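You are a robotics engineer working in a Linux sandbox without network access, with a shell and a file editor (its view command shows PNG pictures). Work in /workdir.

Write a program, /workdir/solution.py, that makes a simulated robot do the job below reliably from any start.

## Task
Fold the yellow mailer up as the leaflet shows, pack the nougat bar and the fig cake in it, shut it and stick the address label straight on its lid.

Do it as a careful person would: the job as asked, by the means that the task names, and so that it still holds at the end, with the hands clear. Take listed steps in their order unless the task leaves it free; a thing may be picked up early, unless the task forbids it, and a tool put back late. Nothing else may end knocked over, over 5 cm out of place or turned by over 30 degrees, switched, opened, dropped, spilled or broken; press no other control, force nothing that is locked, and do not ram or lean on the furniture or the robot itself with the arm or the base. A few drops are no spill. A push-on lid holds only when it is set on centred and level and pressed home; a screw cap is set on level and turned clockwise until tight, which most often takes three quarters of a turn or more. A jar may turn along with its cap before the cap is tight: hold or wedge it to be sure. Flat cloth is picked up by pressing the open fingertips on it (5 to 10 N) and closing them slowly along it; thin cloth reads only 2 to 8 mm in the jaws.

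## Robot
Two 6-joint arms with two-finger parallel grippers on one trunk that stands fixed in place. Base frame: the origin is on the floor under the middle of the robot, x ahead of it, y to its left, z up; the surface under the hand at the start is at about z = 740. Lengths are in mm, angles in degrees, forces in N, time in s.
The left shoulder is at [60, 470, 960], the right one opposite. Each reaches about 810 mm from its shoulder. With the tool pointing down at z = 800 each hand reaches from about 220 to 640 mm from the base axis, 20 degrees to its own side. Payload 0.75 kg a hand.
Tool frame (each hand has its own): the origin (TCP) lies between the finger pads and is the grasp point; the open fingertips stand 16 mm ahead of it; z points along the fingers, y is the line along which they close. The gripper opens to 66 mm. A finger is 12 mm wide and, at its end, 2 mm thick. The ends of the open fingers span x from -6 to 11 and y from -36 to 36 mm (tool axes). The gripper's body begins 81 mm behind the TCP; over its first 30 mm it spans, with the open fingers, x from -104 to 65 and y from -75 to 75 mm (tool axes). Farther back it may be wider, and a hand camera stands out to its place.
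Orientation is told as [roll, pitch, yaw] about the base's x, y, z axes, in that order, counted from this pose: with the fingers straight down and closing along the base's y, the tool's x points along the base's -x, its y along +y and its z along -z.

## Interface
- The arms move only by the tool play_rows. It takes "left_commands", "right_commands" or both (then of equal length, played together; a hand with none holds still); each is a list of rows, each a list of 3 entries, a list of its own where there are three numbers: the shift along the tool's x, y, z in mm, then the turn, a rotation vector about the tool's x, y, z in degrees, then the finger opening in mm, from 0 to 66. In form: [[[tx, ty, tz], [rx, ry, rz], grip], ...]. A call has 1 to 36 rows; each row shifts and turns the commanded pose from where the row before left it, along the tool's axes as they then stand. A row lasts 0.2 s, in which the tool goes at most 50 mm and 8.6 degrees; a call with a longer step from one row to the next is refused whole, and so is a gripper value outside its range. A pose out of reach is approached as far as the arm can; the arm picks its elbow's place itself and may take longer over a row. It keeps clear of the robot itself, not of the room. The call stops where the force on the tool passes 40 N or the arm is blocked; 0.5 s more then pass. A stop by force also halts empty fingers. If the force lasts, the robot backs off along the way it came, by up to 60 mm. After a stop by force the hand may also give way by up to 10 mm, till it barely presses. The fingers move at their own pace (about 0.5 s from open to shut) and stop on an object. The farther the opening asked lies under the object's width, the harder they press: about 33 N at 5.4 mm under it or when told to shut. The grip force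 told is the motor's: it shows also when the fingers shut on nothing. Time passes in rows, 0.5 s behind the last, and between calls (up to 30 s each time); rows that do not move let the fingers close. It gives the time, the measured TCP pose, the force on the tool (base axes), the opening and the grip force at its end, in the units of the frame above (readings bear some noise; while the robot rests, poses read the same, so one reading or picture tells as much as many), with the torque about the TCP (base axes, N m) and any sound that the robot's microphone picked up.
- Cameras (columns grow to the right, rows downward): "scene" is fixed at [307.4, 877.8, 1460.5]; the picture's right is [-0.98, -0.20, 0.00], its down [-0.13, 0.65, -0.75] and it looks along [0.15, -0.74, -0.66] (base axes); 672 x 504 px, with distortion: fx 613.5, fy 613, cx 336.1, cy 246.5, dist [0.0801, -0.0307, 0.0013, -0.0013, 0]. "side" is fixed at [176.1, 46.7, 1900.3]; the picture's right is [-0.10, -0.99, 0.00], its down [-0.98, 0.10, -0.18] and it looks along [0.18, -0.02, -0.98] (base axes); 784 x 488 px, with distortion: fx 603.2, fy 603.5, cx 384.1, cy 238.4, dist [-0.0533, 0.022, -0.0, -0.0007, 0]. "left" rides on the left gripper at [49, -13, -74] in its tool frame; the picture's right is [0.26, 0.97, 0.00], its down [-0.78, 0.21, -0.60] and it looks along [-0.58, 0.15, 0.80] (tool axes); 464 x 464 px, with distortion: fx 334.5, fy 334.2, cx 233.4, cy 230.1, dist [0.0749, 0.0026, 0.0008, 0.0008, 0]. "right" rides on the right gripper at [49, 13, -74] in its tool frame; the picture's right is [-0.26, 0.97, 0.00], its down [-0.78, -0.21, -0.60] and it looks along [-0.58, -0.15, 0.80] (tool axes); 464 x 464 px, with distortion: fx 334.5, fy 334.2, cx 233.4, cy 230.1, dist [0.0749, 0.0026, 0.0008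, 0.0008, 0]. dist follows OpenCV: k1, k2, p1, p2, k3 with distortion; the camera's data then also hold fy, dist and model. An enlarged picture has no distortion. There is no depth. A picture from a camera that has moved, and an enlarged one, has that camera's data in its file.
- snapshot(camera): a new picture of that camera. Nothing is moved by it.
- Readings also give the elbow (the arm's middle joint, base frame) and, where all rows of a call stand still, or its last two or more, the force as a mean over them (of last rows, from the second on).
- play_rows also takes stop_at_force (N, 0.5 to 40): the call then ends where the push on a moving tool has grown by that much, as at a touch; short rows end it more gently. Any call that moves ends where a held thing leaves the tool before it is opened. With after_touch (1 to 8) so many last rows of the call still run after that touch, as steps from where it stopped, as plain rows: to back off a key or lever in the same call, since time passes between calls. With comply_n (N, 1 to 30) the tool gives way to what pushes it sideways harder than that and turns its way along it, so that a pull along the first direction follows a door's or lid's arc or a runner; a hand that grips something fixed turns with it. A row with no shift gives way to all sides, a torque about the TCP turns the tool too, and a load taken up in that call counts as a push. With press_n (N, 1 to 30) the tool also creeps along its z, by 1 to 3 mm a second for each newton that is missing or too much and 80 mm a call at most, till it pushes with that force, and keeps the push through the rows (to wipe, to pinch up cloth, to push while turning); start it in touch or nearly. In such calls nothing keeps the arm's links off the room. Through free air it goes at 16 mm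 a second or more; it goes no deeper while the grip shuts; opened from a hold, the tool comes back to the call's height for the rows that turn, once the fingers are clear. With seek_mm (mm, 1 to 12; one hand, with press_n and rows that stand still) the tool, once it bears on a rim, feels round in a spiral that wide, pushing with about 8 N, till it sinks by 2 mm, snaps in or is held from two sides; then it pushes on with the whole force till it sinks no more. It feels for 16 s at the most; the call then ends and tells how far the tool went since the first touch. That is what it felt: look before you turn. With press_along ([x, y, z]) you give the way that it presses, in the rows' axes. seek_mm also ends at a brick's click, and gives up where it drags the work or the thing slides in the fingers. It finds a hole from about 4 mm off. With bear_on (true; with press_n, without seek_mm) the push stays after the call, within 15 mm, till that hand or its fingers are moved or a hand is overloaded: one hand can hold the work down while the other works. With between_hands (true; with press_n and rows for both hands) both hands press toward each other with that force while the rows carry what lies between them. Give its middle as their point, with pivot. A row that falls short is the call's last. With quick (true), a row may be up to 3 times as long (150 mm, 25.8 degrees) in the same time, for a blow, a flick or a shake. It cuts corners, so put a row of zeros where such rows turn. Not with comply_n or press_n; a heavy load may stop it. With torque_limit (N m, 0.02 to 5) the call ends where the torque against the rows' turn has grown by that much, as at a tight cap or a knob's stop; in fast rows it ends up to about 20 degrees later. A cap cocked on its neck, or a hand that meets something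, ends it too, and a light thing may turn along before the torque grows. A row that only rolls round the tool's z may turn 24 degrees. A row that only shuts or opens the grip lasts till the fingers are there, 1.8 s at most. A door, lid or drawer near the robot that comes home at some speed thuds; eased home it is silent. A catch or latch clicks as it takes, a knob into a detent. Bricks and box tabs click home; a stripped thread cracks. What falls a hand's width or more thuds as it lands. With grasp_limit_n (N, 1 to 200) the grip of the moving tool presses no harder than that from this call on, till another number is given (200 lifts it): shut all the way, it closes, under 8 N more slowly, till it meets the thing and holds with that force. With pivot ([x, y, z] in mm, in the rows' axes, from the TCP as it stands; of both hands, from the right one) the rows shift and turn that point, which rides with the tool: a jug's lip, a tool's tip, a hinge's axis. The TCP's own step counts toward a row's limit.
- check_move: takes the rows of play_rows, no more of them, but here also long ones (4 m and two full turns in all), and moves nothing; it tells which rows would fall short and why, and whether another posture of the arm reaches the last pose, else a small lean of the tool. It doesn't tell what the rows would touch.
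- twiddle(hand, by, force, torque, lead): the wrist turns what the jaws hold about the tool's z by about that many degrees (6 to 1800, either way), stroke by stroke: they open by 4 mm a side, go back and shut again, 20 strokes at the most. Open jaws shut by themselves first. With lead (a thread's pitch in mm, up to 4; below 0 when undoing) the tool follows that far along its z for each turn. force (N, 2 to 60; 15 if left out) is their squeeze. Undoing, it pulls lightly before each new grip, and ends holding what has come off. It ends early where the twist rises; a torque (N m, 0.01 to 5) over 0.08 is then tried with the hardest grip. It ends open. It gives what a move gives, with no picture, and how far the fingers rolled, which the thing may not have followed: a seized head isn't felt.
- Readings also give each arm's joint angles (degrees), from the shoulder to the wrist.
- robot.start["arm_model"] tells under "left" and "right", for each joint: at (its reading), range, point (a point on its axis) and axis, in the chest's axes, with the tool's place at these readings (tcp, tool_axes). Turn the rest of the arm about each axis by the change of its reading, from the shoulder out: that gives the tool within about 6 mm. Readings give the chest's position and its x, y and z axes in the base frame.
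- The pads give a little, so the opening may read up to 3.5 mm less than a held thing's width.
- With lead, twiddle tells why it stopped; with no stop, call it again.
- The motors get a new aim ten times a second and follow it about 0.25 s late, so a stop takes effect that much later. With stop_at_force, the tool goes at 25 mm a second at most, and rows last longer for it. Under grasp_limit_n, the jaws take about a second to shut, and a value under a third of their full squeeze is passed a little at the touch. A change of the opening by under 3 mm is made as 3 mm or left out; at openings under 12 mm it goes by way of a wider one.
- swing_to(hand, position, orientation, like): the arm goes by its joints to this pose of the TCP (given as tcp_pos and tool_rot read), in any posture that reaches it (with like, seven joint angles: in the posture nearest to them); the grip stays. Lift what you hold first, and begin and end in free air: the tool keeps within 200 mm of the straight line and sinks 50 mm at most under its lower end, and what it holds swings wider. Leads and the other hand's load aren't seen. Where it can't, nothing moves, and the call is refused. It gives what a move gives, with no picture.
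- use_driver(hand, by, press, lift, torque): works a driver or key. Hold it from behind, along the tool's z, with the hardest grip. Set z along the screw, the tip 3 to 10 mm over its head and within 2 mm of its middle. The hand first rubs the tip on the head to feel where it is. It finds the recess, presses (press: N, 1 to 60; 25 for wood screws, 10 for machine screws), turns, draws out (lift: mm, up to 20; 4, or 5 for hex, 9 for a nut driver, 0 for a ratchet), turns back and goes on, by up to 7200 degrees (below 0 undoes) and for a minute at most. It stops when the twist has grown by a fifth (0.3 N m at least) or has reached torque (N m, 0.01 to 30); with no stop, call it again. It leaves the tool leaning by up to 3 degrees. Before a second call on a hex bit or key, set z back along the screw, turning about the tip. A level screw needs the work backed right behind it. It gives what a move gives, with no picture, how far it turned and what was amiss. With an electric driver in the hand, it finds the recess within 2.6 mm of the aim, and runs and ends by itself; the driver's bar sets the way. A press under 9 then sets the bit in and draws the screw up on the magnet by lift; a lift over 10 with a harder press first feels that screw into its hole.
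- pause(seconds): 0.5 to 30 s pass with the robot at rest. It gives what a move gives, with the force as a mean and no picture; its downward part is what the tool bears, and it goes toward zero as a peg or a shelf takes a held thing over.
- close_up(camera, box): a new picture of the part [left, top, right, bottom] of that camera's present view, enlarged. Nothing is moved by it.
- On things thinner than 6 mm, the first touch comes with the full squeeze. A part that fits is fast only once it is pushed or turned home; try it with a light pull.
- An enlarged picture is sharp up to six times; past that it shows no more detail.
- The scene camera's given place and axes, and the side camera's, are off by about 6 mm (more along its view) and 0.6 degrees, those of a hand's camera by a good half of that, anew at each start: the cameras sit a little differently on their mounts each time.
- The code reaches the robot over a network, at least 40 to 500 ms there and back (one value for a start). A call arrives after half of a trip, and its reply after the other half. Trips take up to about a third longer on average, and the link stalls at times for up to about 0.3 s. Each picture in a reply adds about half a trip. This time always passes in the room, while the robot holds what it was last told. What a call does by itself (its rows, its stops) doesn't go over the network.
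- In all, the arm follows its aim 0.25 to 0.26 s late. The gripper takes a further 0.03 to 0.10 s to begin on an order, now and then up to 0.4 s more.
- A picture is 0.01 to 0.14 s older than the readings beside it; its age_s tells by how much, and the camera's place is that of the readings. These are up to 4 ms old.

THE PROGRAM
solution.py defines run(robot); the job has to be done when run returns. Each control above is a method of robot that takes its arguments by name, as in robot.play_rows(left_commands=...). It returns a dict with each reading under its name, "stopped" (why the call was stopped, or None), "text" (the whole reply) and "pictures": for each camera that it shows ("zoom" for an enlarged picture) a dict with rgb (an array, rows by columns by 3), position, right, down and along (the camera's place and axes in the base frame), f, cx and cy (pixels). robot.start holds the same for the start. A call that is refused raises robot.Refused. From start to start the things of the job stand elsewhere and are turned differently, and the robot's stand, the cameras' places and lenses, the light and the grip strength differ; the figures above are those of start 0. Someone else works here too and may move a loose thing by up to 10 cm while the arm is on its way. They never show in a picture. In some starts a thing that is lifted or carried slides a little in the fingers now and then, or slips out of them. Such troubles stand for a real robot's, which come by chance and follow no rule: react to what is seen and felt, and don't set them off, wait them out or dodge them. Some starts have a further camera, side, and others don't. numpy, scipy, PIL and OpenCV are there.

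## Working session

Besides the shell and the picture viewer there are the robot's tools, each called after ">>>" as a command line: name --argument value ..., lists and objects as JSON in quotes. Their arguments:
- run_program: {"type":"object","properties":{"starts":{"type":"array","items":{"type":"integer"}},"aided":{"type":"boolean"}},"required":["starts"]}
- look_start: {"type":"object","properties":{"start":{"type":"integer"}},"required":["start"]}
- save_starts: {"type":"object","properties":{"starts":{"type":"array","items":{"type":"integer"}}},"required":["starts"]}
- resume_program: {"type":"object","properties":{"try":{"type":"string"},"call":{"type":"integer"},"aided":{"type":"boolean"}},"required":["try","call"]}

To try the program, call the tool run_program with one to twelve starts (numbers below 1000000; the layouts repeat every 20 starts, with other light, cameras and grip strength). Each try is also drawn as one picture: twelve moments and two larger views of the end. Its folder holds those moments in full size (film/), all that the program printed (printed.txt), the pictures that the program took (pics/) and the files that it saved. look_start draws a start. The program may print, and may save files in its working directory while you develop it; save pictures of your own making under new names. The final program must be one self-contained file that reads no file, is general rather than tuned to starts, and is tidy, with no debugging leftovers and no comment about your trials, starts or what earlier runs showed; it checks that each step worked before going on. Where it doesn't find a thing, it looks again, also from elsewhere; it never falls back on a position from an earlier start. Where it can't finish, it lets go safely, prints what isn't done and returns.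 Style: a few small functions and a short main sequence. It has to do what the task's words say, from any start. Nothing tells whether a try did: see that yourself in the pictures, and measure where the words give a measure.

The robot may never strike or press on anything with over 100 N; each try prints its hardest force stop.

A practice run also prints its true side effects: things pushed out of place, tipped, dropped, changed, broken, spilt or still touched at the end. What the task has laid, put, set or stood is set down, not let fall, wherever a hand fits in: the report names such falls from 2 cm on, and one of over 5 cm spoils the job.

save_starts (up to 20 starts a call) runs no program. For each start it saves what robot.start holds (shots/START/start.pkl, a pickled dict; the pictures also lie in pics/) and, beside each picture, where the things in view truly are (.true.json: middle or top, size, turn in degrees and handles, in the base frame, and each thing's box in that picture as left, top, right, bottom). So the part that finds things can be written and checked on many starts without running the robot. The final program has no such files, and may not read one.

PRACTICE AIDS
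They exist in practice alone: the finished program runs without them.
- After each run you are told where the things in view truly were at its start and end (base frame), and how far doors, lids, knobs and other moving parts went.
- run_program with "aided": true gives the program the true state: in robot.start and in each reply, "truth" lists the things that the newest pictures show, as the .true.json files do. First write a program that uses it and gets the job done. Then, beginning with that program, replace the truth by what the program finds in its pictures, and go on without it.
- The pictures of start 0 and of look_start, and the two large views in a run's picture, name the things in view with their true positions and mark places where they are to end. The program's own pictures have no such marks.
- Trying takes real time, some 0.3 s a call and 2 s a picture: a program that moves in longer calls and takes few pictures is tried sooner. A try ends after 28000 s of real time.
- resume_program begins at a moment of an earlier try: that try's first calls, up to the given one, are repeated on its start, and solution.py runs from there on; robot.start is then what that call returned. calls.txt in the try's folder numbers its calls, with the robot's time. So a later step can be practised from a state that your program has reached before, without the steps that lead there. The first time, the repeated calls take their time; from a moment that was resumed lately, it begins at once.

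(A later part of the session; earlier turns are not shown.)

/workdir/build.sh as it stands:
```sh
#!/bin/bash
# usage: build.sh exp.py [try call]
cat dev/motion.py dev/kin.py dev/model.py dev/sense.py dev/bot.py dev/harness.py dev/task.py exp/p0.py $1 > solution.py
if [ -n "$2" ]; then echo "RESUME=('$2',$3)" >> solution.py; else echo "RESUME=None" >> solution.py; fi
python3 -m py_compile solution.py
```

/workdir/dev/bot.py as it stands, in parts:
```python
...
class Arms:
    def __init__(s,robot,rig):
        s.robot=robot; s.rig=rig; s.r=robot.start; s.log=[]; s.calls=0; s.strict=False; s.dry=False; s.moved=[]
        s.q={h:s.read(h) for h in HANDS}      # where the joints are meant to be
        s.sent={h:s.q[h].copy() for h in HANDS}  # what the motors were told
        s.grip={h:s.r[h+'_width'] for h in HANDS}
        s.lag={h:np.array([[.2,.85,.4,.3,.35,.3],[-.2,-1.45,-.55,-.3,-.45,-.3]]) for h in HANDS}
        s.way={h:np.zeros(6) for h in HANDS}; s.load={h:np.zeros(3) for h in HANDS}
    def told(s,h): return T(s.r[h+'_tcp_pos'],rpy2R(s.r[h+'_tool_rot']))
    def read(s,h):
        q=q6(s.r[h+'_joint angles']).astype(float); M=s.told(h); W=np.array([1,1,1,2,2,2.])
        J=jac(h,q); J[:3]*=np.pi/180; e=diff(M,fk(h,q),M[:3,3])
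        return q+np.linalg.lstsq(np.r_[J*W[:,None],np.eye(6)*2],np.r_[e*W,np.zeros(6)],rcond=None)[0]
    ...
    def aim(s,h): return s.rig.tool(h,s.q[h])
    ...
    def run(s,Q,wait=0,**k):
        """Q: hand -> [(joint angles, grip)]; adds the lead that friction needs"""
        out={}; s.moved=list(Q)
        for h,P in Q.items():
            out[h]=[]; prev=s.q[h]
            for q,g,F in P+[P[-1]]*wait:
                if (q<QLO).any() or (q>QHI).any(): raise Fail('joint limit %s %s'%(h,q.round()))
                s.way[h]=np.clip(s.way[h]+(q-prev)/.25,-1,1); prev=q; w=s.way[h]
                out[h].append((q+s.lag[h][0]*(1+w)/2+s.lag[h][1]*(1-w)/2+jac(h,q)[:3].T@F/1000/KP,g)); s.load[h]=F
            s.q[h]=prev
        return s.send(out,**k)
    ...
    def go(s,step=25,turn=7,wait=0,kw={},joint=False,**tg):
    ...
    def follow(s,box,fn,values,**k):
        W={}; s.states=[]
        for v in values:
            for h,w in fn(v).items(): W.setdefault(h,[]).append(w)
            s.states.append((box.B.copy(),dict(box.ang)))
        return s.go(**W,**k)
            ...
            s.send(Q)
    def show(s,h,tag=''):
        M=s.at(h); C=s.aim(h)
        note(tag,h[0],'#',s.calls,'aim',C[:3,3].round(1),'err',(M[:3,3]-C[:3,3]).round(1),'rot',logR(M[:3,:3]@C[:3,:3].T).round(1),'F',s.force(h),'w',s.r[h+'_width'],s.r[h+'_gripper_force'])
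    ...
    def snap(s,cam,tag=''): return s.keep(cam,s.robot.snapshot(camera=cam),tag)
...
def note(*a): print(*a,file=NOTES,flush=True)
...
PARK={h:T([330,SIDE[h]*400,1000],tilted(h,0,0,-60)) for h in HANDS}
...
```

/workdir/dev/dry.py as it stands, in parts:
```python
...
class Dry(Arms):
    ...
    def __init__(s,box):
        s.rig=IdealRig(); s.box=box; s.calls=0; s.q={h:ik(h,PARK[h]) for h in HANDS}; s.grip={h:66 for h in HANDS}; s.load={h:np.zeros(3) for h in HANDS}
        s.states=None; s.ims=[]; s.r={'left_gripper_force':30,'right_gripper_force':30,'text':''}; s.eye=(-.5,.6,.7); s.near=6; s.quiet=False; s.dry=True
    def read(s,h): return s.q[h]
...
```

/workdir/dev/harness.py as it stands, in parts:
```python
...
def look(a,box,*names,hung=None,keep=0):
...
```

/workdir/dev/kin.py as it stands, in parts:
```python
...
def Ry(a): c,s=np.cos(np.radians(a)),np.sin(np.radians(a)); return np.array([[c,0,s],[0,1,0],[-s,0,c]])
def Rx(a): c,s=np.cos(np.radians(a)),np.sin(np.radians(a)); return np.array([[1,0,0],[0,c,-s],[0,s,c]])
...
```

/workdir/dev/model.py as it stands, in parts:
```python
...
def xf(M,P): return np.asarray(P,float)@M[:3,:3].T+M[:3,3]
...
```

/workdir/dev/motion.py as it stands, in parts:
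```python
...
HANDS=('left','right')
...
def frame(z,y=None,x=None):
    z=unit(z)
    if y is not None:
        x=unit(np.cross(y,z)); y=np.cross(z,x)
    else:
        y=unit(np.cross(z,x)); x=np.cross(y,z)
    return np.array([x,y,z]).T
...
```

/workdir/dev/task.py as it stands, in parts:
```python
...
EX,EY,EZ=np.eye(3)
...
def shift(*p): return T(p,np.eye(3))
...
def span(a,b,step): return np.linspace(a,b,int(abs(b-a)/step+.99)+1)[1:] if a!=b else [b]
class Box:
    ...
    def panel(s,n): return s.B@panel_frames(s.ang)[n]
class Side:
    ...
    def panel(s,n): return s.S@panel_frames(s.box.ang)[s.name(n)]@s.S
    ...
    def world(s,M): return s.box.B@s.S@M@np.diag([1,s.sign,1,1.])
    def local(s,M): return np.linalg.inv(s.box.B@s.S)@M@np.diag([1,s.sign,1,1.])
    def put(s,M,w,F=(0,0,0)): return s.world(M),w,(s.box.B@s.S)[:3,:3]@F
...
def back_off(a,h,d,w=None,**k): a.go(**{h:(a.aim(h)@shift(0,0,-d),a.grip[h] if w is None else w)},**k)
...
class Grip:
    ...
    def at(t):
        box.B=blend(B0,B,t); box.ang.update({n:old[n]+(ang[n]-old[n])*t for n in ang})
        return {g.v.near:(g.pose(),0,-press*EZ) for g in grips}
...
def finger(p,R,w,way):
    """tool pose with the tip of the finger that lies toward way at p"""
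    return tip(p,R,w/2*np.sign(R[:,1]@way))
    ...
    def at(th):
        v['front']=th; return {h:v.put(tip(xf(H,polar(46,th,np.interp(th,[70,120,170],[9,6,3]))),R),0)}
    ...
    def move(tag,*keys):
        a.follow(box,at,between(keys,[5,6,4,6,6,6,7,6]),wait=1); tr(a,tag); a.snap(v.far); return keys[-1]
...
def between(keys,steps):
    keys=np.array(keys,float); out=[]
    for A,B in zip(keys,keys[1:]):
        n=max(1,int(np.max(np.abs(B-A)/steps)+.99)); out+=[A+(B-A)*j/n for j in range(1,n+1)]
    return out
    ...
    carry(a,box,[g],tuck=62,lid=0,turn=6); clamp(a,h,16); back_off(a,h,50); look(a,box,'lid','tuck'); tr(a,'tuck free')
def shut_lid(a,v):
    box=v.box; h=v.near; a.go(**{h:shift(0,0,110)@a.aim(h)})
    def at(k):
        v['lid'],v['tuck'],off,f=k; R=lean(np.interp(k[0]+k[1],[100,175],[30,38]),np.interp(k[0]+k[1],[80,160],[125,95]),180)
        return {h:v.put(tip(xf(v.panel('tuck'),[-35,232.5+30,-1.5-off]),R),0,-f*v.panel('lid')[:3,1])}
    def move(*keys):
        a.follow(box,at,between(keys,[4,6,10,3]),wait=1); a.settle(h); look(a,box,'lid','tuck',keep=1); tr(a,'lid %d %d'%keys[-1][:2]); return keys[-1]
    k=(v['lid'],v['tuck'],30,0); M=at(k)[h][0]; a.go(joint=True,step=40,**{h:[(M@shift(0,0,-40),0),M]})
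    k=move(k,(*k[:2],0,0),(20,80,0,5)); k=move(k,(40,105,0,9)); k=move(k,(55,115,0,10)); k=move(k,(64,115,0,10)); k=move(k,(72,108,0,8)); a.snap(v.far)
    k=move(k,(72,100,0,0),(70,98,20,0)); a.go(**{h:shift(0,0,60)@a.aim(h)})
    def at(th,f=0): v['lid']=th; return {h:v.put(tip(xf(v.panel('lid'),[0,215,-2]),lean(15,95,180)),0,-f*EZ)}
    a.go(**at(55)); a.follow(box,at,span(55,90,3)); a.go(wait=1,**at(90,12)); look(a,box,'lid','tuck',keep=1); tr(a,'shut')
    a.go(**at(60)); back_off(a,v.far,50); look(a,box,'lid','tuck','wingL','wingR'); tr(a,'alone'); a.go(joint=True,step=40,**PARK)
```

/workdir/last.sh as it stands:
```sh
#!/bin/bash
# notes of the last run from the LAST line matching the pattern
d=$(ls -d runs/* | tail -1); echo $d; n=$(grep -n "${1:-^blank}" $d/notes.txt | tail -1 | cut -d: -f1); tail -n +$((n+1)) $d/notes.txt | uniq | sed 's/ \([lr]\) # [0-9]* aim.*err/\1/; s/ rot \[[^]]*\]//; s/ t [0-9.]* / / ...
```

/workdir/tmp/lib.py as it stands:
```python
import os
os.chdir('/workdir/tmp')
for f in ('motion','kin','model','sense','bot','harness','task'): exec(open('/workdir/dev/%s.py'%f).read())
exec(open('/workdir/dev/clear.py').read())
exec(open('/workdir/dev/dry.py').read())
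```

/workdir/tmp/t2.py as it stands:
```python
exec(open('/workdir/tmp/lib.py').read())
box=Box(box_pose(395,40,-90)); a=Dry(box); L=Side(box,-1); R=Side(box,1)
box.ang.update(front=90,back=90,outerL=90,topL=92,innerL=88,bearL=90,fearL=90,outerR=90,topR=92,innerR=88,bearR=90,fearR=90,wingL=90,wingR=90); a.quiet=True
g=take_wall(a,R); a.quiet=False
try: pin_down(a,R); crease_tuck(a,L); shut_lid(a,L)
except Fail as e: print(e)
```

```bash
cd /workdir && cat tmp/sheet.py; ls runs/050_start11/pics | tail -22; sed -n '312,332p' runs/050_start11/calls.txt | tr '\n' ';'; python3 - <<'P'
import pickle
st,t=pickle.load(open('runs/050_start11/tape.pkl','rb'))
for i in range(314,332):
    n,k,r=t[i]
    if n=='play_rows':
        tr={x['name'][14:]:x.get('now') for x in r.get('truth',[]) if 'now' in x}
        print(i+1,len(k['left_commands']),r['left_tcp_pos'],r['left_force'],tr.get('lid'),tr.get('tuck flap'))
P
```

```text
import sys,cv2,numpy as np,glob
d=sorted(glob.glob('/workdir/runs/*'))[-1] if sys.argv[1]=='-' else '/workdir/runs/'+sys.argv[1]
fs=[f for f in sorted(glob.glob(d+'/pics/*.png')) if any(k in f.split('/')[-1] for k in sys.argv[2].split(','))]
cols=int(sys.argv[3]); S=int(sys.argv[4]); lo=int(sys.argv[5]) if len(sys.argv)>5 else 0; hi=int(sys.argv[6]) if len(sys.argv)>6 else 999
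ims=[]
for f in fs[lo:hi]:
    im=cv2.imread(f); im=cv2.resize(im,(S,int(S*im.shape[0]/im.shape[1])),interpolation=cv2.INTER_AREA); im=(255*(im/255.)**.7).astype(np.uint8)
    cv2.putText(im,f.split('/')[-1][:-4],(3,12),0,.45,(255,255,255),1); ims.append(im)
H=max(i.shape[0] for i in ims); ims=[np.pad(i,((0,H-i.shape[0]),(0,0),(0,0))) for i in ims]; ims+=[ims[0]*0]*(-len(ims)%cols)
cv2.imwrite('/workdir/tmp/a.png',np.vstack([np.hstack(ims[i:i+cols]) for i in range(0,len(ims),cols)]))
394_side.json
394_side.png
400_side.json
400_side.png
404_side.json
404_side.png
410_side.json
410_side.png
411_right.json
411_right.png
417_side.json
417_side.png
422_side.json
422_side.png
426_side.json
426_side.png
428_scene.json
428_scene.png
429_side.json
429_side.png
430_zoom.json
430_zoom.png
312 571.6 s play_rows;313 577.5 s play_rows;314 580.2 s play_rows;315 581.0 s play_rows;316 581.9 s play_rows;317 582.7 s play_rows;318 583.5 s play_rows;319 583.7 s snapshot;320 585.6 s play_rows;321 586.5 s play_rows;322 587.3 s play_rows;323 588.1 s play_rows;324 589.0 s play_rows;325 589.1 s snapshot;326 590.9 s play_rows;327 591.7 s play_rows;328 592.5 s play_rows;329 593.4 s play_rows;330 594.2 s play_rows;331 594.4 s snapshot;332 595.9 s play_rows;315 1 [382.2, 2.9, 921.4] [5.4, -11.0, 1.9] 18.7 76.3
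316 1 [382.6, 3.1, 922.1] [1.5, -1.9, 5.9] 18.4 75.6
317 1 [382.3, 3.1, 922.5] [-5.2, 11.1, 1.8] 18.6 74.4
318 1 [382.9, 1.3, 922.3] [-2.9, 8.0, 5.7] 18.3 76.8
320 6 [355.6, -0.7, 878.2] [-6.1, 5.2, 5.9] 43.4 112.3
321 1 [356.2, -0.7, 884.7] [-2.7, 2.3, -2.2] 40.5 103.2
322 1 [357.3, -0.7, 885.4] [0.8, -9.3, 1.7] 40.0 104.1
323 1 [357.4, -1.4, 884.4] [-2.9, 0.0, 7.3] 40.2 106.1
324 1 [357.6, -1.6, 884.3] [-6.5, 11.1, 4.2] 40.2 106.1
326 5 [356.6, 4.3, 848.1] [0.6, -1.9, 3.9] 18.6 61.1
327 1 [348.2, 0.3, 847.8] [2.7, -6.5, -5.1] 18.6 61.0
328 1 [347.9, -3.7, 857.4] [1.3, -1.5, -4.8] 18.6 61.0
329 1 [348.5, -5.2, 859.9] [-3.6, 7.1, 1.4] 18.6 61.0
330 1 [347.8, -2.3, 852.9] [0.4, 0.3, 3.0] 18.6 61.0
332 4 [355.7, 5.4, 833.7] [0.4, -1.0, 3.0] 18.6 61.0
```

View /workdir/runs/050_start11/film.png

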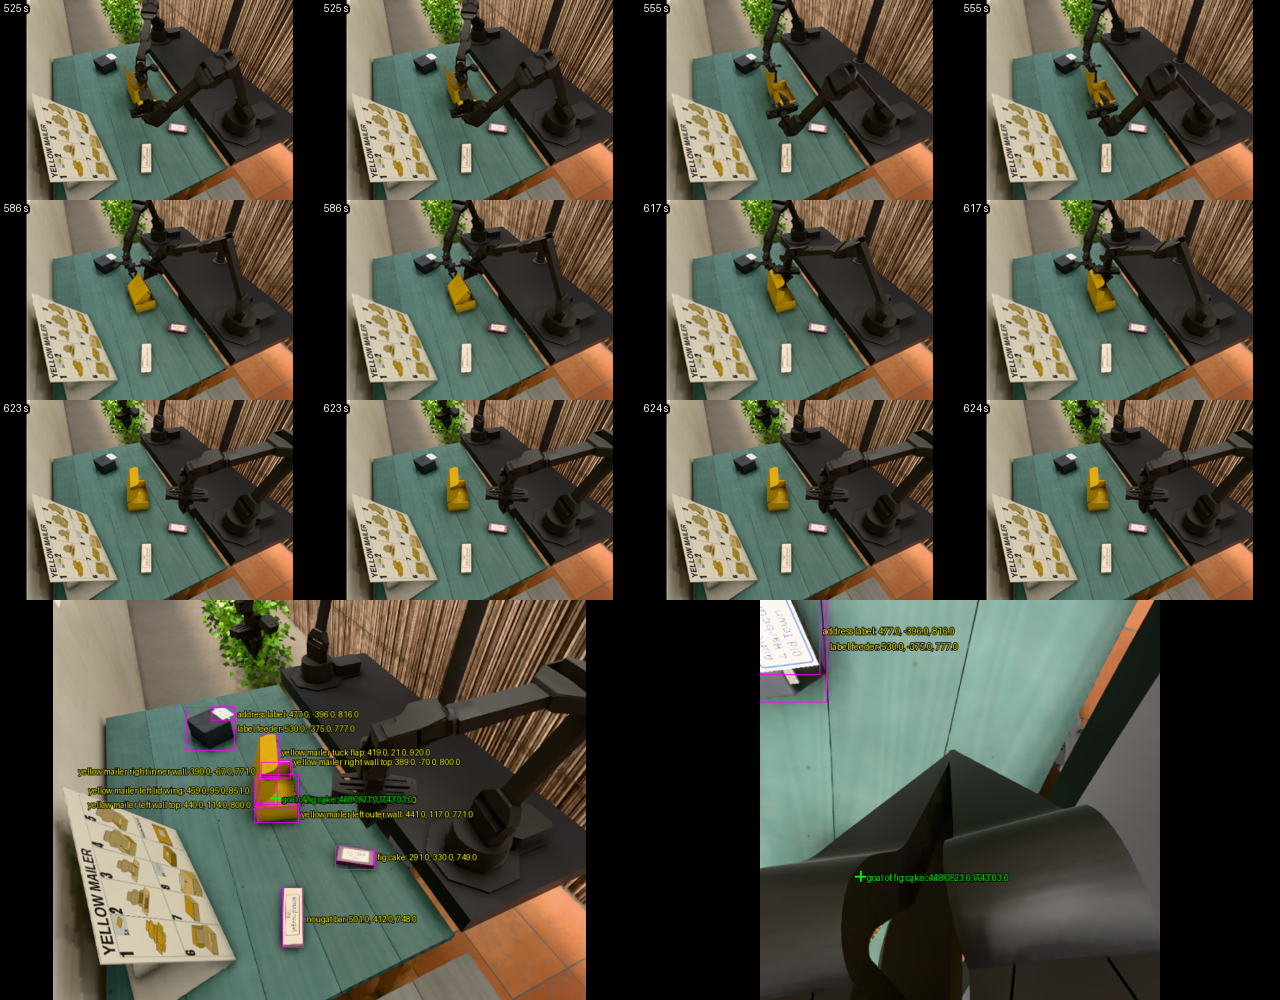

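```bash
cd /workdir && python3 - <<'P'
s=open('dev/task.py').read()
old=s[s.index("    k=move(k,(*k[:2],0,0),(20,80,0,5));"):s.index("    k=move(k,(72,100,0,0)")]
new='''    k=move(k,(*k[:2],0,0),(20,80,0,5))
    for k2 in between([k,(40,104,0,5),(55,110,0,5),(64,110,0,5),(72,105,0,5)],[4,8,9,9]):
        a.go(**at(k2)); a.trim(h); tr(a,'step %d %d'%tuple(k2[:2]))
        if abs(k2[0]-52)<2 or abs(k2[0]-64)<2: a.snap(v.far)
    k=k2; a.bias[h]*=0
'''
s=s.replace(old,new); open('dev/task.py','w').write(s)
s=open('dev/bot.py').read()
s=s.replace("s.way={h:np.zeros(6) for h in HANDS};","s.way={h:np.zeros(6) for h in HANDS}; s.bias={h:np.zeros(6) for h in HANDS};")
s=s.replace("out[h].append((q+s.lag","out[h].append((q+s.bias[h]+s.lag")
s=s.replace("    def show(s,h,tag=''):","    def trim(s,h,gain=.5): s.bias[h]+=gain*(s.q[h]-s.read(h))\n    def show(s,h,tag=''):")
open('dev/bot.py','w').write(s)
s=open('dev/dry.py').read()
s=s.replace("s.states=None; s.ims=[];","s.bias={h:np.zeros(6) for h in HANDS}; s.states=None; s.ims=[];")
open('dev/dry.py','w').write(s)
P
./build.sh exp/e21.py 050_start11 319
```

```text
(no output)
```

>>> resume_program --try "050_start11" --call 319 --aided true

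```text
start 11: the program ran to its end; ended at 620 s after 32 calls; force stops 0; side effects: none; picture: runs/051_start11/film.png
truly, at the start (base frame, mm): yellow mailer middle [333.0, -6.0, 741.0], turned -96.0 degrees; nougat bar middle [501.0, 412.0, 748.0], turned 69.0 degrees; yellow mailer inside top [337.0, -7.0, 743.0], turned -96.0 degrees; fig cake middle [291.0, 330.0, 749.0], turned 147.0 degrees; address label middle [477.0, -396.0, 816.0], turned -68.0 degrees; yellow mailer left inner wall middle [353.0, 186.0, 741.0], turned to 0.0 degrees (shut 90.0, open 0.0); yellow mailer left wall top middle [349.0, 154.0, 741.0], turned to 0.0 degrees (shut 90.0, open 0.0); yellow mailer left outer wall middle [346.0, 121.0, 741.0], turned to -0.0 degrees (shut 90.0, open 0.0); yellow mailer left back ear middle [432.0, 105.0, 741.0], turned to 0.0 degrees (shut 90.0, open 0.0); yellow mailer right outer wall middle [319.0, -134.0, 741.0], turned to -0.0 degrees (shut 90.0, open 0.0); yellow mailer right wall top middle [316.0, -166.0, 741.0], turned to 0.0 degrees (shut 90.0, open 0.0); yellow mailer right back ear middle [407.0, -136.0, 741.0], turned to 0.0 degrees (shut 90.0, open 0.0); yellow mailer left front ear middle [258.0, 123.0, 741.0], turned to -0.0 degrees (shut 90.0, open 0.0); yellow mailer right inner wall middle [313.0, -198.0, 741.0], turned to 0.0 degrees (shut 90.0, open 0.0); yellow mailer right front ear middle [233.0, -118.0, 741.0], turned to -0.0 degrees (shut 90.0, open 0.0); yellow mailer back wall middle [421.0, -16.0, 741.0], turned to -0.0 degrees (shut 90.0, open 0.0)
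truly, at the end (base frame, mm): yellow mailer middle [412.0, 22.0, 742.0], turned -105.0 degrees; nougat bar middle [501.0, 412.0, 748.0], turned 69.0 degrees; yellow mailer inside top [416.0, 21.0, 743.0], turned -105.0 degrees; fig cake middle [291.0, 330.0, 749.0], turned 147.0 degrees; address label middle [477.0, -396.0, 816.0], turned -68.0 degrees; label feeder middle [530.0, -375.0, 777.0], turned -68.0 degrees; yellow mailer left lid wing middle [457.0, 96.0, 851.0], turned to 101.7 degrees (shut 90.0, open 0.0); yellow mailer left wall top middle [437.0, 114.0, 800.0], turned to 92.5 degrees (shut 90.0, open 0.0); yellow mailer right lid wing middle [413.0, -66.0, 851.0], turned to 95.9 degrees (shut 90.0, open 0.0); yellow mailer left outer wall middle [438.0, 117.0, 771.0], turned to 89.5 degrees (shut 90.0, open 0.0); yellow mailer left inner wall middle [436.0, 110.0, 771.0], turned to 86.8 degrees (shut 90.0, open 0.0); yellow mailer right wall top middle [387.0, -70.0, 800.0], turned to 94.9 degrees (shut 90.0, open 0.0); yellow mailer tuck flap middle [416.0, 21.0, 919.0], turned to 56.5 degrees (shut 90.0, open 0.0); yellow mailer left back ear middle [469.0, 105.0, 770.0], turned to 89.5 degrees (shut 90.0, open 0.0); yellow mailer right outer wall middle [387.0, -73.0, 771.0], turned to 89.6 degrees (shut 90.0, open 0.0); yellow mailer right inner wall middle [388.0, -67.0, 771.0], turned to 85.3 degrees (shut 90.0, open 0.0)
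truly, parts that move: yellow mailer left inner wall turns from 90 (shut) to 0 (open) degrees: 0 at the start, 0 to 86.8 on the way, 86.8 at the end; yellow mailer left wall top turns from 90 (shut) to 0 (open) degrees: 0 at the start, 0 to 92.5 on the way, 92.5 at the end; yellow mailer left outer wall turns from 90 (shut) to 0 (open) degrees: -0 at the start, -0 to 89.5 on the way, 89.5 at the end; yellow mailer left back ear turns from 90 (shut) to 0 (open) degrees: 0 at the start, 0 to 89.5 on the way, 89.5 at the end; yellow mailer right outer wall turns from 90 (shut) to 0 (open) degrees: -0 at the start, -0 to 89.9 on the way, 89.6 at the end; yellow mailer right wall top turns from 90 (shut) to 0 (open) degrees: 0 at the start, 0 to 95 on the way, 94.9 at the end; yellow mailer right back ear turns from 90 (shut) to 0 (open) degrees: 0 at the start, 0 to 0 on the way, 0 at the end; yellow mailer left front ear turns from 90 (shut) to 0 (open) degrees: -0 at the start, -0 to -0 on the way, -0 at the end
```

```bash
cd /workdir && ./last.sh '^lid 20 80' | sed 's/front=90 back=.. //'
```

```text
runs/051_start11
 l [ 1.2 -0.3 1.7] F [-2.9 8. 5.7] w 0.0 24.9
step 24 84 # 320 ([398, 38, 741], -92, 0) lid=23 tuck=85 wingR=96 wingL=102  | l [-0. -0.1 -0.4] F [-0.4 -3.1 8.3] w 0.0 24.6
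step 28 89 # 321 ([398, 38, 741], -92, 0) lid=28 tuck=91 wingR=96 wingL=102  | l [ 0.4 -0.2 -0.3] F [-0.4 -1.8 8. ] w 0.0 24.8
step 32 94 # 322 ([398, 38, 741], -92, 0) lid=32 tuck=94 wingR=96 wingL=102  | l [-1. -0.3 0.1] F [-2.3 -2.9 7.3] w 0.0 24.9
step 36 99 # 323 ([398, 38, 741], -92, 0) lid=36 tuck=100 wingR=96 wingL=102  | l [-0.7 -0.4 0.5] F [-2.1 -2.8 7.6] w 0.0 25.2
step 40 104 # 324 ([398, 38, 741], -92, 0) lid=41 tuck=105 wingR=96 wingL=102  | l [-0.8 -0.3 0.4] F [-5.1 3.5 6.6] w 0.0 25.6
step 43 105 # 325 ([398, 38, 741], -92, 0) lid=46 tuck=107 wingR=96 wingL=102  | l [-2.1 1. -1.5] F [-6.7 6.8 4.6] w 0.0 24.8
step 47 107 # 326 ([398, 38, 741], -92, 0) lid=43 tuck=112 wingR=96 wingL=102  | l [ 1.8 2.1 -2. ] F [-4.7 8.5 4.9] w 0.0 24.8
step 51 108 # 327 ([398, 38, 741], -92, 0) lid=41 tuck=114 wingR=96 wingL=102  | l [4.8 2.1 1.4] F [-4.8 10.6 4. ] w 0.0 25.0
step 55 110 # 329 ([398, 38, 741], -92, 0) lid=20 tuck=69 wingR=96 wingL=102  | l [ 5.2 3. -3.3] F [ 0.8 -1.8 4. ] w 0.0 24.3
step 58 110 # 330 ([398, 38, 741], -92, 0) lid=20 tuck=63 wingR=96 wingL=102  | l [ 4. 2.2 -2.3] F [ 1. -0.2 3.2] w 0.0 25.8
step 61 110 # 331 ([398, 38, 741], -92, 0) lid=20 tuck=63 wingR=96 wingL=102  | l [2.2 1.4 0.2] F [ 1. -2. 3.9] w 0.0 24.8
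step 64 110 # 332 ([398, 38, 741], -92, 0) lid=20 tuck=63 wingR=96 wingL=102  | l [ 1.2 0.7 -0.2] F [ 1.8 -2.2 3.5] w 0.0 24.3
step 68 107 # 334 ([398, 38, 741], -92, 0) lid=20 tuck=63 wingR=96 wingL=102  | l [1.1 0.3 1.8] F [ 1. -1.4 2.6] w 0.0 24.6
step 72 105 # 335 ([398, 38, 741], -92, 0) lid=20 tuck=63 wingR=96 wingL=102  | l [ 1.3 -0.5 1.8] F [ 0.8 -1.8 3.4] w 0.0 25.1
lid 70 98 # 339 ([398, 38, 741], -92, 0) lid=20 tuck=63 wingR=96 wingL=102  | l [-0.8 -0.4 -0.2] F [-1.6 9.7 2.8] w 0.0 25.3
shut # 344 ([398, 38, 741], -92, 0) lid=24 tuck=110 wingR=96 wingL=102  | l [ -5.1 2.8 -11.5] F [-5.3 4.5 9.5] w 0.0 25.0
alone # 347 ([401, 17, 742], -99, 0) front=90 lid=16 tuck=57 wingR=96 wingL=102  | r [-0.8 -2. 0.7] F [ 6.7 5.9 -4.8] w 0.0 22.8
ready # 351 ([412, 22, 742], -105, 0) tuck=56 wingR=96 wingL=102  | l [0.6 0.5 4.2] F [ 8.4 -3.3 0.8] w 0.0 24.9 | r [-1.5 -2.4 3.7] F [8.8 2.6 1. ] w 0.0 22.7
```

```bash
cd /workdir && python3 tmp/sheet.py - right 2 464; ls runs/051_start11/film
```

```text
00_525s.png
01_525s.png
02_555s.png
03_555s.png
04_555s.png
05_590s.png
06_590s.png
07_620s.png
08_620s.png
09_620s.png
10_620s.png
11_620s.png
```

View /workdir/tmp/a.png

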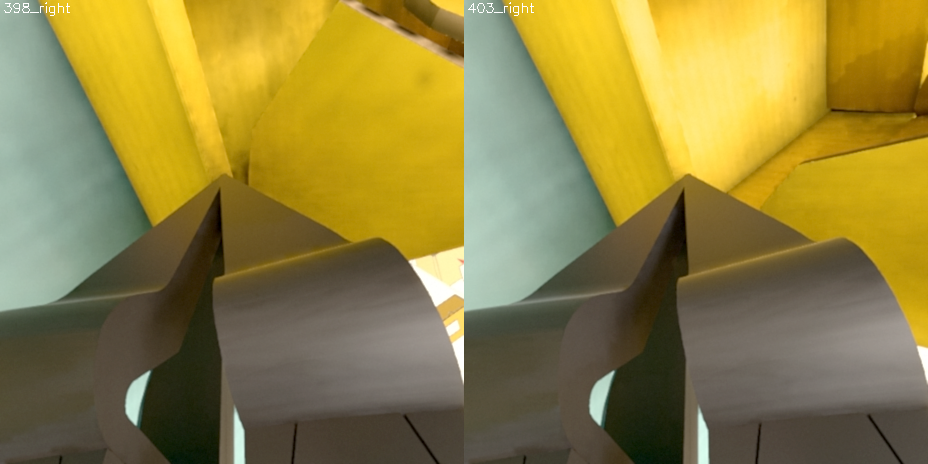

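```bash
cd /workdir && python3 - <<'P'
s=open('dev/task.py').read()
s=s[:s.index('def shut_lid')]+'''def shut_lid(a,v):
    box=v.box; h=v.near; a.go(**{h:shift(0,0,110)@a.aim(h)})
    def at(k):
        v['lid'],v['tuck'],r,tilt,off,f,slack=k; R=Rx(tilt)@Ry(15)@frame(-EZ,x=EX); L=v.panel('lid')
        A=xf(v.panel('tuck'),[0,232.5+r,-1-off]); d=Rx(tilt)@EY
        w=(xf(L,[0,0,-1])-A)@L[:3,2]/(d@L[:3,2]); w=w if 0<w<66 else 66; B=A+d*w; w=min(66,w+slack)
        return {h:v.put(finger(B,R,w,EY),w,-f*L[:3,1])}
    def move(*keys):
        for k in between(keys,[4,8,9,9,30,9,8]): a.go(**at(k)); a.trim(h); tr(a,'step %d %d'%tuple(k[:2]))
        return k
    k=(v['lid'],v['tuck'],33,5,30,0,0); M=at(k)[h][0]; a.go(joint=True,step=40,**{h:[(M@shift(0,0,-15),66),M]})
    k=move(k,(*k[:4],0,0,0),(18,78,33,5,0,4,0),(42,103,33,5,0,5,0),(55,110,33,14,0,5,0),(64,110,32,20,0,5,0)); a.snap(v.far)
    k=move(k,(72,106,30,24,0,5,0)); a.snap('scene'); a.bias[h]*=0
    def at(th,f):
        v['lid']=th; return {h:v.put(finger(xf(v.panel('lid'),[0,196,-1]),Rx(20)@Ry(15)@frame(-EZ,x=EX),66,EY),66,-f*EZ)}
    a.go(wait=1,**at(72,4)); look(a,box,'lid','tuck',keep=1); tr(a,'opened')
    a.follow(box,lambda th:at(th,8),span(72,90,3)); a.go(wait=1,**at(90,15)); look(a,box,'lid','tuck',keep=1); tr(a,'shut'); note(a.r.get('heard'))
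    a.go(**{h:shift(0,0,70)@a.aim(h)}); back_off(a,v.far,50); look(a,box,'lid','tuck','wingL','wingR'); tr(a,'alone'); a.go(joint=True,step=40,**PARK)
'''
open('dev/task.py','w').write(s)
P
python3 tmp/t2.py | sed -n '/tuck free/,$p' | grep -v '^   --' ; ./build.sh exp/e21.py 050_start11 311
```

```text
#19 n5 L[ 13 26 102 97 87 -11] z99 
#20 n21 L[ 46 37 52  7 76 -46] z99 L:tuck/finger+1:-1
#21 n2 L[ 46 36 59  7 71 -46] z99 L:tuck/finger-1:-1
#22 n1 L[ 47 35 62  7 69 -46] z99 L:tuck/finger-1:-1
#23 n1 L[ 47 33 65  7 67 -45] z99 L:tuck/finger-1:-1
#24 n1 L[ 48 32 68  7 65 -45] z99 L:tuck/finger-1:-1
#25 n1 L[ 49 32 70  7 64 -44] z99 L:lid/finger+1:4 L:tuck/finger-1:-1
#26 n1 L[ 49 31 72  7 62 -44] z99 L:lid/finger+1:1 L:tuck/finger-1:-1
#27 n1 L[ 50 31 75  7 60 -43] z99 L:lid/finger+1:0 L:tuck/finger-1:-1
#28 n1 L[ 50 30 77  7 59 -43] z99 L:lid/finger+1:0 L:tuck/finger-1:-1
#29 n1 L[ 51 30 78  7 57 -43] z99 L:lid/finger+1:0 L:tuck/finger-1:-1
#30 n1 L[ 51 30 80  7 55 -43] z99 L:lid/finger+1:0 L:tuck/finger-1:0
#31 n1 L[ 51 31 81  7 54 -43] z99 L:lid/finger+1:0 L:tuck/finger-1:0
#32 n1 L[ 51 31 82  7 52 -43] z99 L:lid/finger+1:0 L:tuck/finger-1:0
#33 n1 L[ 52 30 85  5 49 -41] z99 L:lid/finger+1:0 L:tuck/finger-1:0
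#34 n1 L[ 53 30 87  2 46 -39] z99 L:lid/finger+1:0 L:tuck/finger-1:0
#35 n1 L[ 54 30 89 -1 43 -37] z99 L:lid/finger+1:0 L:tuck/finger-1:0
#36 n1 L[ 55 29 91 -4 40 -34] z93 L:lid/finger+1:0 L:tuck/finger-1:0
#37 n1 L[ 56 29 93 -7 37 -31] z87 L:lid/finger+1:0 L:tuck/finger-1:0
#38 n1 L[ 57 29 94 -11 35 -27] z82 L:lid/finger+1:0 L:tuck/finger-1:0
#39 n1 L[ 58 29 96 -15 33 -23] z77 L:lid/finger+1:0 L:tuck/finger-1:0
#40 n1 L[ 59 29 97 -20 31 -19] z70 L:lid/finger+1:0 L:tuck/finger-1:0
#41 n1 L[ 60 30 99 -26 29 -13] z63 L:front/finger-1:5 L:lid/finger+1:0 L:tuck/finger-1:0
#42 n1 L[ 60 29 99 -18 30 -19] z62 L:lid/finger+1:-1
#43 n6 L[ 60 32 100 -21 27 -16] z38 L:lid/finger+1:-1
#44 n2 L[ 60 32 100 -21 27 -16] z38 L:lid/finger+1:-1
#45 n3 L[ 60 24 97 -15 37 -22] z61 
#46 n3 R[ 34 28 107 68 39 -19] z72 FEEDER 16 
#47 n18 L[ 15 -14 117  0  77 -103] z99 R[ 15 -14 117  0  77 -103] z99 FEEDER 44 
```

>>> resume_program --try "050_start11" --call 311 --aided true

```text
start 11: the program ran to its end; ended at 615 s after 36 calls; force stops 0; side effects: none; picture: runs/052_start11/film.png
truly, at the start (base frame, mm): yellow mailer middle [333.0, -6.0, 741.0], turned -96.0 degrees; nougat bar middle [501.0, 412.0, 748.0], turned 69.0 degrees; yellow mailer inside top [337.0, -7.0, 743.0], turned -96.0 degrees; fig cake middle [291.0, 330.0, 749.0], turned 147.0 degrees; address label middle [477.0, -396.0, 816.0], turned -68.0 degrees; yellow mailer left inner wall middle [353.0, 186.0, 741.0], turned to 0.0 degrees (shut 90.0, open 0.0); yellow mailer left wall top middle [349.0, 154.0, 741.0], turned to 0.0 degrees (shut 90.0, open 0.0); yellow mailer left outer wall middle [346.0, 121.0, 741.0], turned to -0.0 degrees (shut 90.0, open 0.0); yellow mailer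 left back ear middle [432.0, 105.0, 741.0], turned to 0.0 degrees (shut 90.0, open 0.0); yellow mailer right outer wall middle [319.0, -134.0, 741.0], turned to -0.0 degrees (shut 90.0, open 0.0); yellow mailer right wall top middle [316.0, -166.0, 741.0], turned to 0.0 degrees (shut 90.0, open 0.0); yellow mailer right back ear middle [407.0, -136.0, 741.0], turned to 0.0 degrees (shut 90.0, open 0.0); yellow mailer left front ear middle [258.0, 123.0, 741.0], turned to -0.0 degrees (shut 90.0, open 0.0); yellow mailer right inner wall middle [313.0, -198.0, 741.0], turned to 0.0 degrees (shut 90.0, open 0.0); yellow mailer right front ear middle [233.0, -118.0, 741.0], turned to -0.0 degrees (shut 90.0, open 0.0); yellow mailer back wall middle [421.0, -16.0, 741.0], turned to -0.0 degrees (shut 90.0, open 0.0)
truly, at the end (base frame, mm): yellow mailer middle [422.0, 47.0, 741.0], turned -107.0 degrees; nougat bar middle [501.0, 412.0, 748.0], turned 69.0 degrees; yellow mailer inside top [426.0, 46.0, 743.0], turned -107.0 degrees; fig cake middle [291.0, 330.0, 749.0], turned 147.0 degrees; address label middle [477.0, -396.0, 816.0], turned -68.0 degrees; label feeder middle [530.0, -375.0, 777.0], turned -68.0 degrees; yellow mailer left wall top middle [450.0, 138.0, 800.0], turned to 92.5 degrees (shut 90.0, open 0.0); yellow mailer left lid wing middle [487.0, 114.0, 860.0], turned to 101.5 degrees (shut 90.0, open 0.0); yellow mailer left outer wall middle [451.0, 142.0, 771.0], turned to 89.5 degrees (shut 90.0, open 0.0); yellow mailer left inner wall middle [449.0, 135.0, 771.0], turned to 86.8 degrees (shut 90.0, open 0.0); yellow mailer tuck flap middle [468.0, 33.0, 934.0], turned to 45.8 degrees (shut 90.0, open 0.0); yellow mailer right lid wing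 middle [437.0, -46.0, 860.0], turned to 95.9 degrees (shut 90.0, open 0.0); yellow mailer front wall middle [365.0, 65.0, 771.0], turned to 88.9 degrees (shut 90.0, open 0.0); yellow mailer right wall top middle [395.0, -44.0, 800.0], turned to 94.4 degrees (shut 90.0, open 0.0); yellow mailer lid middle [483.0, 29.0, 858.0], turned to -2.0 degrees (shut 90.0, open 0.0); yellow mailer right outer wall middle [394.0, -47.0, 771.0], turned to 89.5 degrees (shut 90.0, open 0.0)
truly, parts that move: yellow mailer left inner wall turns from 90 (shut) to 0 (open) degrees: 0 at the start, 0 to 86.8 on the way, 86.8 at the end; yellow mailer left wall top turns from 90 (shut) to 0 (open) degrees: 0 at the start, 0 to 92.5 on the way, 92.5 at the end; yellow mailer left outer wall turns from 90 (shut) to 0 (open) degrees: -0 at the start, -0 to 89.5 on the way, 89.5 at the end; yellow mailer left back ear turns from 90 (shut) to 0 (open) degrees: 0 at the start, 0 to 0 on the way, 0 at the end; yellow mailer right outer wall turns from 90 (shut) to 0 (open) degrees: -0 at the start, -0 to 89.9 on the way, 89.5 at the end; yellow mailer right wall top turns from 90 (shut) to 0 (open) degrees: 0 at the start, 0 to 94.9 on the way, 94.4 at the end; yellow mailer right back ear turns from 90 (shut) to 0 (open) degrees: 0 at the start, 0 to 0 on the way, 0 at the end; yellow mailer left front ear turns from 90 (shut) to 0 (open) degrees: -0 at the start, -0 to -0 on the way, -0 at the end
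```

```bash
cd /workdir && ./last.sh '^tuck free' | sed 's/front=90 back=.. //; s/(\[398, 38, 741\], -92, 0)//; s/wingR=96 wingL=102//'
```

```text
runs/052_start11
 l [-1.2 -1.6 1.1] F [ 9. -3.5 -7.8] w 16.0 0.0
step 1 47 # 314 ([436, 44, 778], -113, 22) lid=-3 tuck=46 wingR=99 wingL=102  | l [ 0.8 0.8 -1. ] F [ 14.1 -14.4 5. ] w 25.8 0.3
step 4 53 # 315 ([436, 44, 778], -113, 22) lid=-2 tuck=46 wingR=100 wingL=102  | l [ 0. 1. -4.8] F [ 13.9 -14.5 2.6] w 28.9 0.0
step 8 59 # 316 ([436, 44, 778], -113, 22) lid=-2 tuck=46 wingR=100 wingL=102  | l [-0.1 0.7 -3.1] F [ 13.6 -14.1 1. ] w 28.9 0.1
step 11 65 # 317 ([436, 44, 778], -113, 22) lid=-2 tuck=46 wingR=100 wingL=102  | l [ 0.1 0.3 -3.4] F [ 13.3 -13.2 0.7] w 32.0 0.0
step 14 71 # 318 ([436, 44, 779], -113, 22) lid=-2 tuck=46 wingR=101 wingL=102  | l [ 1.2 0.6 -2.3] F [ 11.9 -12.7 0. ] w 32.0 0.1
step 18 78 # 319 ([436, 45, 779], -113, 23) lid=-2 tuck=46 wingR=102 wingL=102  | l [ 0.5 1.4 -1.8] F [ 11.3 -14.2 0. ] w 34.7 0.0
step 22 82 # 320 ([436, 45, 779], -113, 23) lid=-2 tuck=46 wingR=102 wingL=102  | l [ 1.7 1.4 -0.6] F [ 11.6 -12.4 0. ] w 34.7 0.2
step 26 86 # 321 ([436, 45, 779], -113, 23) lid=-2 tuck=46 wingR=102 wingL=102  | l [ 1.1 0.8 -0.3] F [ 11.6 -12.4 -1.2] w 37.7 0.2
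step 30 90 # 322 ([436, 45, 780], -112, 23) lid=-2 tuck=46 wingR=103 wingL=102  | l [2.2 0.8 0.5] F [ 10.5 -12.2 -0.8] w 37.7 0.1
step 34 94 # 323 ([436, 45, 780], -112, 23) lid=-2 tuck=46 wingR=103 wingL=102  | l [ 1.1 -0.1 -0. ] F [ 10.6 -11.6 -1.1] w 40.8 0.2
step 38 98 # 324 ([436, 45, 780], -112, 23) lid=-2 tuck=46 wingR=104 wingL=102  | l [1.7 0.6 1.4] F [ 6.5 -6.9 -0.3] w 40.8 0.1
step 42 103 # 325 ([436, 45, 780], -112, 23) lid=-2 tuck=46 wingR=104 wingL=102  | l [0.5 0.5 2.1] F [ 1.4 -1.1 3.7] w 43.9 0.0
step 45 104 # 326 ([436, 45, 781], -112, 24) lid=-2 tuck=46 wingR=105 wingL=102  | l [0.3 0.4 0.1] F [ 9.5 -12. -3.1] w 43.9 0.0
step 48 106 # 327 ([436, 45, 781], -112, 24) lid=-2 tuck=46 wingR=105 wingL=102  | l [ 0.9 -0.3 1.4] F [ 9. -11.1 -2.1] w 43.9 0.1
step 51 108 # 328 ([436, 45, 781], -112, 24) lid=-2 tuck=46 wingR=106 wingL=102  | l [ 1.3 -0. 0. ] F [ 9.5 -12.2 -2.8] w 43.9 0.1
step 55 110 # 329 ([436, 45, 781], -112, 24) lid=-2 tuck=46 wingR=106 wingL=102  | l [0.5 0.5 1.2] F [ 8.7 -11.1 -2.9] w 43.9 0.0
step 58 110 # 330 ([436, 45, 782], -112, 24) lid=-2 tuck=46 wingR=106 wingL=102  | l [ 0.5 -0.4 1.4] F [ 7. -10.8 -3.4] w 43.9 0.0
step 61 110 # 331 ([436, 45, 782], -112, 24) lid=-2 tuck=46 wingR=107 wingL=102  | l [0.4 0.1 1.2] F [ 6.7 -10.8 -3.9] w 46.9 0.0
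step 64 110 # 332 ([436, 45, 782], -112, 25) lid=-2 tuck=46 wingR=108 wingL=102  | l [0.3 0.1 1.6] F [ 6.3 -10.9 -2.9] w 46.9 0.0
step 68 108 # 334 ([436, 45, 782], -112, 25) lid=-2 tuck=46 wingR=108 wingL=102  | l [ 0.5 -2.2 4.3] F [ 4.6 -6.7 -1. ] w 46.9 0.1
step 72 106 # 335 ([436, 45, 783], -112, 25) lid=-2 tuck=46 wingR=109 wingL=102  | l [ 0.1 -1. 4.7] F [ 1.7 -2.5 4.2] w 46.9 0.1
opened # 338 ([435, 45, 783], -112, 25) lid=-2 tuck=46 wingR=109 wingL=102  | l [-2.8 2.4 -2.8] F [ 4.7 -6.7 -3.5] w 66.0 0.7
shut # 341 ([424, 50, 751], -107, 6) front=88 back=89 lid=-2 tuck=46   | l [ 1. 6.8 -14.7] F [ 3. -3.2 4.8] w 66.0 0.6
None
alone # 344 ([422, 47, 741], -107, 0) front=89 back=89 lid=-2 tuck=46   | r [-0.1 -1.3 0.3] F [ 7.5 5.7 -4.7] w 0.0 22.8
ready # 347 ([422, 47, 741], -107, 0) front=89 lid=-2 tuck=46   | l [-1.5 1. 2.6] F [ 7.4 -2.9 0.5] w 66.0 0.1 | r [-3.2 -4.1 4. ] F [8.1 2.3 0.7] w 0.0 23.3
```

```bash
cd /workdir && python3 - <<'P'
s=open('dev/task.py').read()
s=s.replace("w=w if 0<w<66 else 66; B=A+d*w; w=min(66,w+slack)\n        return {h:v.put(finger(B,R,w,EY),w,-f*L[:3,1])}","w=min(66,max(w+slack,1.8*slack))\n        return {h:v.put(finger(A,R,w,-EY),w,-f*L[:3,1])}")
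s=s.replace("k=(v['lid'],v['tuck'],33,5,30,0,0); M=at(k)[h][0]; a.go(joint=True,step=40,**{h:[(M@shift(0,0,-15),66),M]})","k=(v['lid'],v['tuck'],33,5,15,0,25); M,w,_=at(k)[h]; U=v.local(M); a.go(joint=True,step=40,**{h:v.put(shift(150,0,30)@U,w)}); a.go(**{h:[v.world(shift(0,0,25)@U),M]})")
s=s.replace("(*k[:4],0,0,0),(18,78,33,5,0,4,0)","(*k[:4],0,0,20),(18,78,33,5,0,4,10)")
s=s.replace("a.go(**{h:shift(0,0,110)@a.aim(h)})\n","back_off(a,h,40)\n")
s=s.replace("for k in between(keys,[4,8,9,9,30,9,8]): a.go(**at(k)); a.trim(h); tr(a,'step %d %d'%tuple(k[:2]))","for k in between(keys,[5,9,9,9,30,9,8]): a.go(**at(k)); a.trim(h); tr(a,'step %d %d'%tuple(k[:2]))")
open('dev/task.py','w').write(s)
P
python3 tmp/t2.py | sed -n '/tuck free/,$p' | grep -v '^   --' | head -12 ; ./build.sh exp/e21.py 050_start11 311
```

```text
#19 n2 L[ 8 41 103 93 92 -26] z91 
#20 n20 L[ 31 17 82 11 70 -63] z96 
#21 n8 L[ 45 39 52  7 76 -47] z99 
#22 n1 L[ 45 38 56  7 72 -47] z99 L:tuck/finger-1:-1
#23 n1 L[ 46 36 60  7 70 -46] z99 L:tuck/finger-1:-1
#24 n1 L[ 47 34 64  7 67 -45] z99 L:tuck/finger-1:-1
#25 n1 L[ 48 33 68  7 65 -45] z99 L:tuck/finger-1:-1
#26 n1 L[ 49 32 71  7 63 -44] z99 L:tuck/finger-1:-1
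#27 n1 L[ 50 31 74  7 60 -44] z99 L:tuck/finger-1:-1
#28 n1 L[ 50 31 77  7 58 -43] z99 L:lid/finger+1:6 L:tuck/finger-1:-1
#29 n1 L[ 51 30 79  7 56 -43] z99 L:lid/finger+1:4 L:tuck/finger-1:-1
#30 n1 L[ 51 31 81  7 54 -43] z99 L:lid/finger+1:2 L:tuck/finger-1:0
```

>>> resume_program --try "050_start11" --call 311 --aided true

```text
start 11: the program ran to its end; ended at 611 s after 34 calls; force stops 0; side effects: none; picture: runs/053_start11/film.png
truly, at the start (base frame, mm): yellow mailer middle [333.0, -6.0, 741.0], turned -96.0 degrees; nougat bar middle [501.0, 412.0, 748.0], turned 69.0 degrees; yellow mailer inside top [337.0, -7.0, 743.0], turned -96.0 degrees; fig cake middle [291.0, 330.0, 749.0], turned 147.0 degrees; address label middle [477.0, -396.0, 816.0], turned -68.0 degrees; yellow mailer left inner wall middle [353.0, 186.0, 741.0], turned to 0.0 degrees (shut 90.0, open 0.0); yellow mailer left wall top middle [349.0, 154.0, 741.0], turned to 0.0 degrees (shut 90.0, open 0.0); yellow mailer left outer wall middle [346.0, 121.0, 741.0], turned to -0.0 degrees (shut 90.0, open 0.0); yellow mailer left back ear middle [432.0, 105.0, 741.0], turned to 0.0 degrees (shut 90.0, open 0.0); yellow mailer right outer wall middle [319.0, -134.0, 741.0], turned to -0.0 degrees (shut 90.0, open 0.0); yellow mailer right wall top middle [316.0, -166.0, 741.0], turned to 0.0 degrees (shut 90.0, open 0.0); yellow mailer right back ear middle [407.0, -136.0, 741.0], turned to 0.0 degrees (shut 90.0, open 0.0); yellow mailer left front ear middle [258.0, 123.0, 741.0], turned to -0.0 degrees (shut 90.0, open 0.0); yellow mailer right inner wall middle [313.0, -198.0, 741.0], turned to 0.0 degrees (shut 90.0, open 0.0); yellow mailer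 right front ear middle [233.0, -118.0, 741.0], turned to -0.0 degrees (shut 90.0, open 0.0); yellow mailer back wall middle [421.0, -16.0, 741.0], turned to -0.0 degrees (shut 90.0, open 0.0)
truly, at the end (base frame, mm): yellow mailer middle [394.0, 20.0, 742.0], turned -94.0 degrees; nougat bar middle [501.0, 412.0, 748.0], turned 69.0 degrees; yellow mailer inside top [398.0, 20.0, 743.0], turned -94.0 degrees; fig cake middle [291.0, 330.0, 749.0], turned 147.0 degrees; address label middle [477.0, -396.0, 816.0], turned -68.0 degrees; label feeder middle [530.0, -375.0, 777.0], turned -68.0 degrees; yellow mailer left wall top middle [400.0, 115.0, 800.0], turned to 92.5 degrees (shut 90.0, open 0.0); yellow mailer left front ear middle [367.0, 117.0, 770.0], turned to 89.5 degrees (shut 90.0, open 0.0); yellow mailer left outer wall middle [400.0, 118.0, 771.0], turned to 89.5 degrees (shut 90.0, open 0.0); yellow mailer left inner wall middle [400.0, 111.0, 771.0], turned to 86.8 degrees (shut 90.0, open 0.0); yellow mailer left lid wing middle [399.0, 102.0, 777.0], turned to 101.8 degrees (shut 90.0, open 0.0); yellow mailer right wall top middle [387.0, -75.0, 800.0], turned to 94.9 degrees (shut 90.0, open 0.0); yellow mailer right outer wall middle [387.0, -78.0, 771.0], turned to 89.6 degrees (shut 90.0, open 0.0); yellow mailer right front ear middle [354.0, -73.0, 770.0], turned to 89.5 degrees (shut 90.0, open 0.0); yellow mailer right inner wall middle [387.0, -72.0, 771.0], turned to 85.4 degrees (shut 90.0, open 0.0); yellow mailer right lid wing middle [388.0, -65.0, 777.0], turned to 96.0 degrees (shut 90.0, open 0.0)
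truly, parts that move: yellow mailer left inner wall turns from 90 (shut) to 0 (open) degrees: 0 at the start, 0 to 86.8 on the way, 86.8 at the end; yellow mailer left wall top turns from 90 (shut) to 0 (open) degrees: 0 at the start, 0 to 92.5 on the way, 92.5 at the end; yellow mailer left outer wall turns from 90 (shut) to 0 (open) degrees: -0 at the start, -0 to 89.5 on the way, 89.5 at the end; yellow mailer left back ear turns from 90 (shut) to 0 (open) degrees: 0 at the start, 0 to 0 on the way, 0 at the end; yellow mailer right outer wall turns from 90 (shut) to 0 (open) degrees: -0 at the start, -0 to 89.8 on the way, 89.6 at the end; yellow mailer right wall top turns from 90 (shut) to 0 (open) degrees: 0 at the start, 0 to 94.9 on the way, 94.9 at the end; yellow mailer right back ear turns from 90 (shut) to 0 (open) degrees: 0 at the start, 0 to 0 on the way, 0 at the end; yellow mailer left front ear turns from 90 (shut) to 0 (open) degrees: -0 at the start, -0 to 89.5 on the way, 89.5 at the end
```

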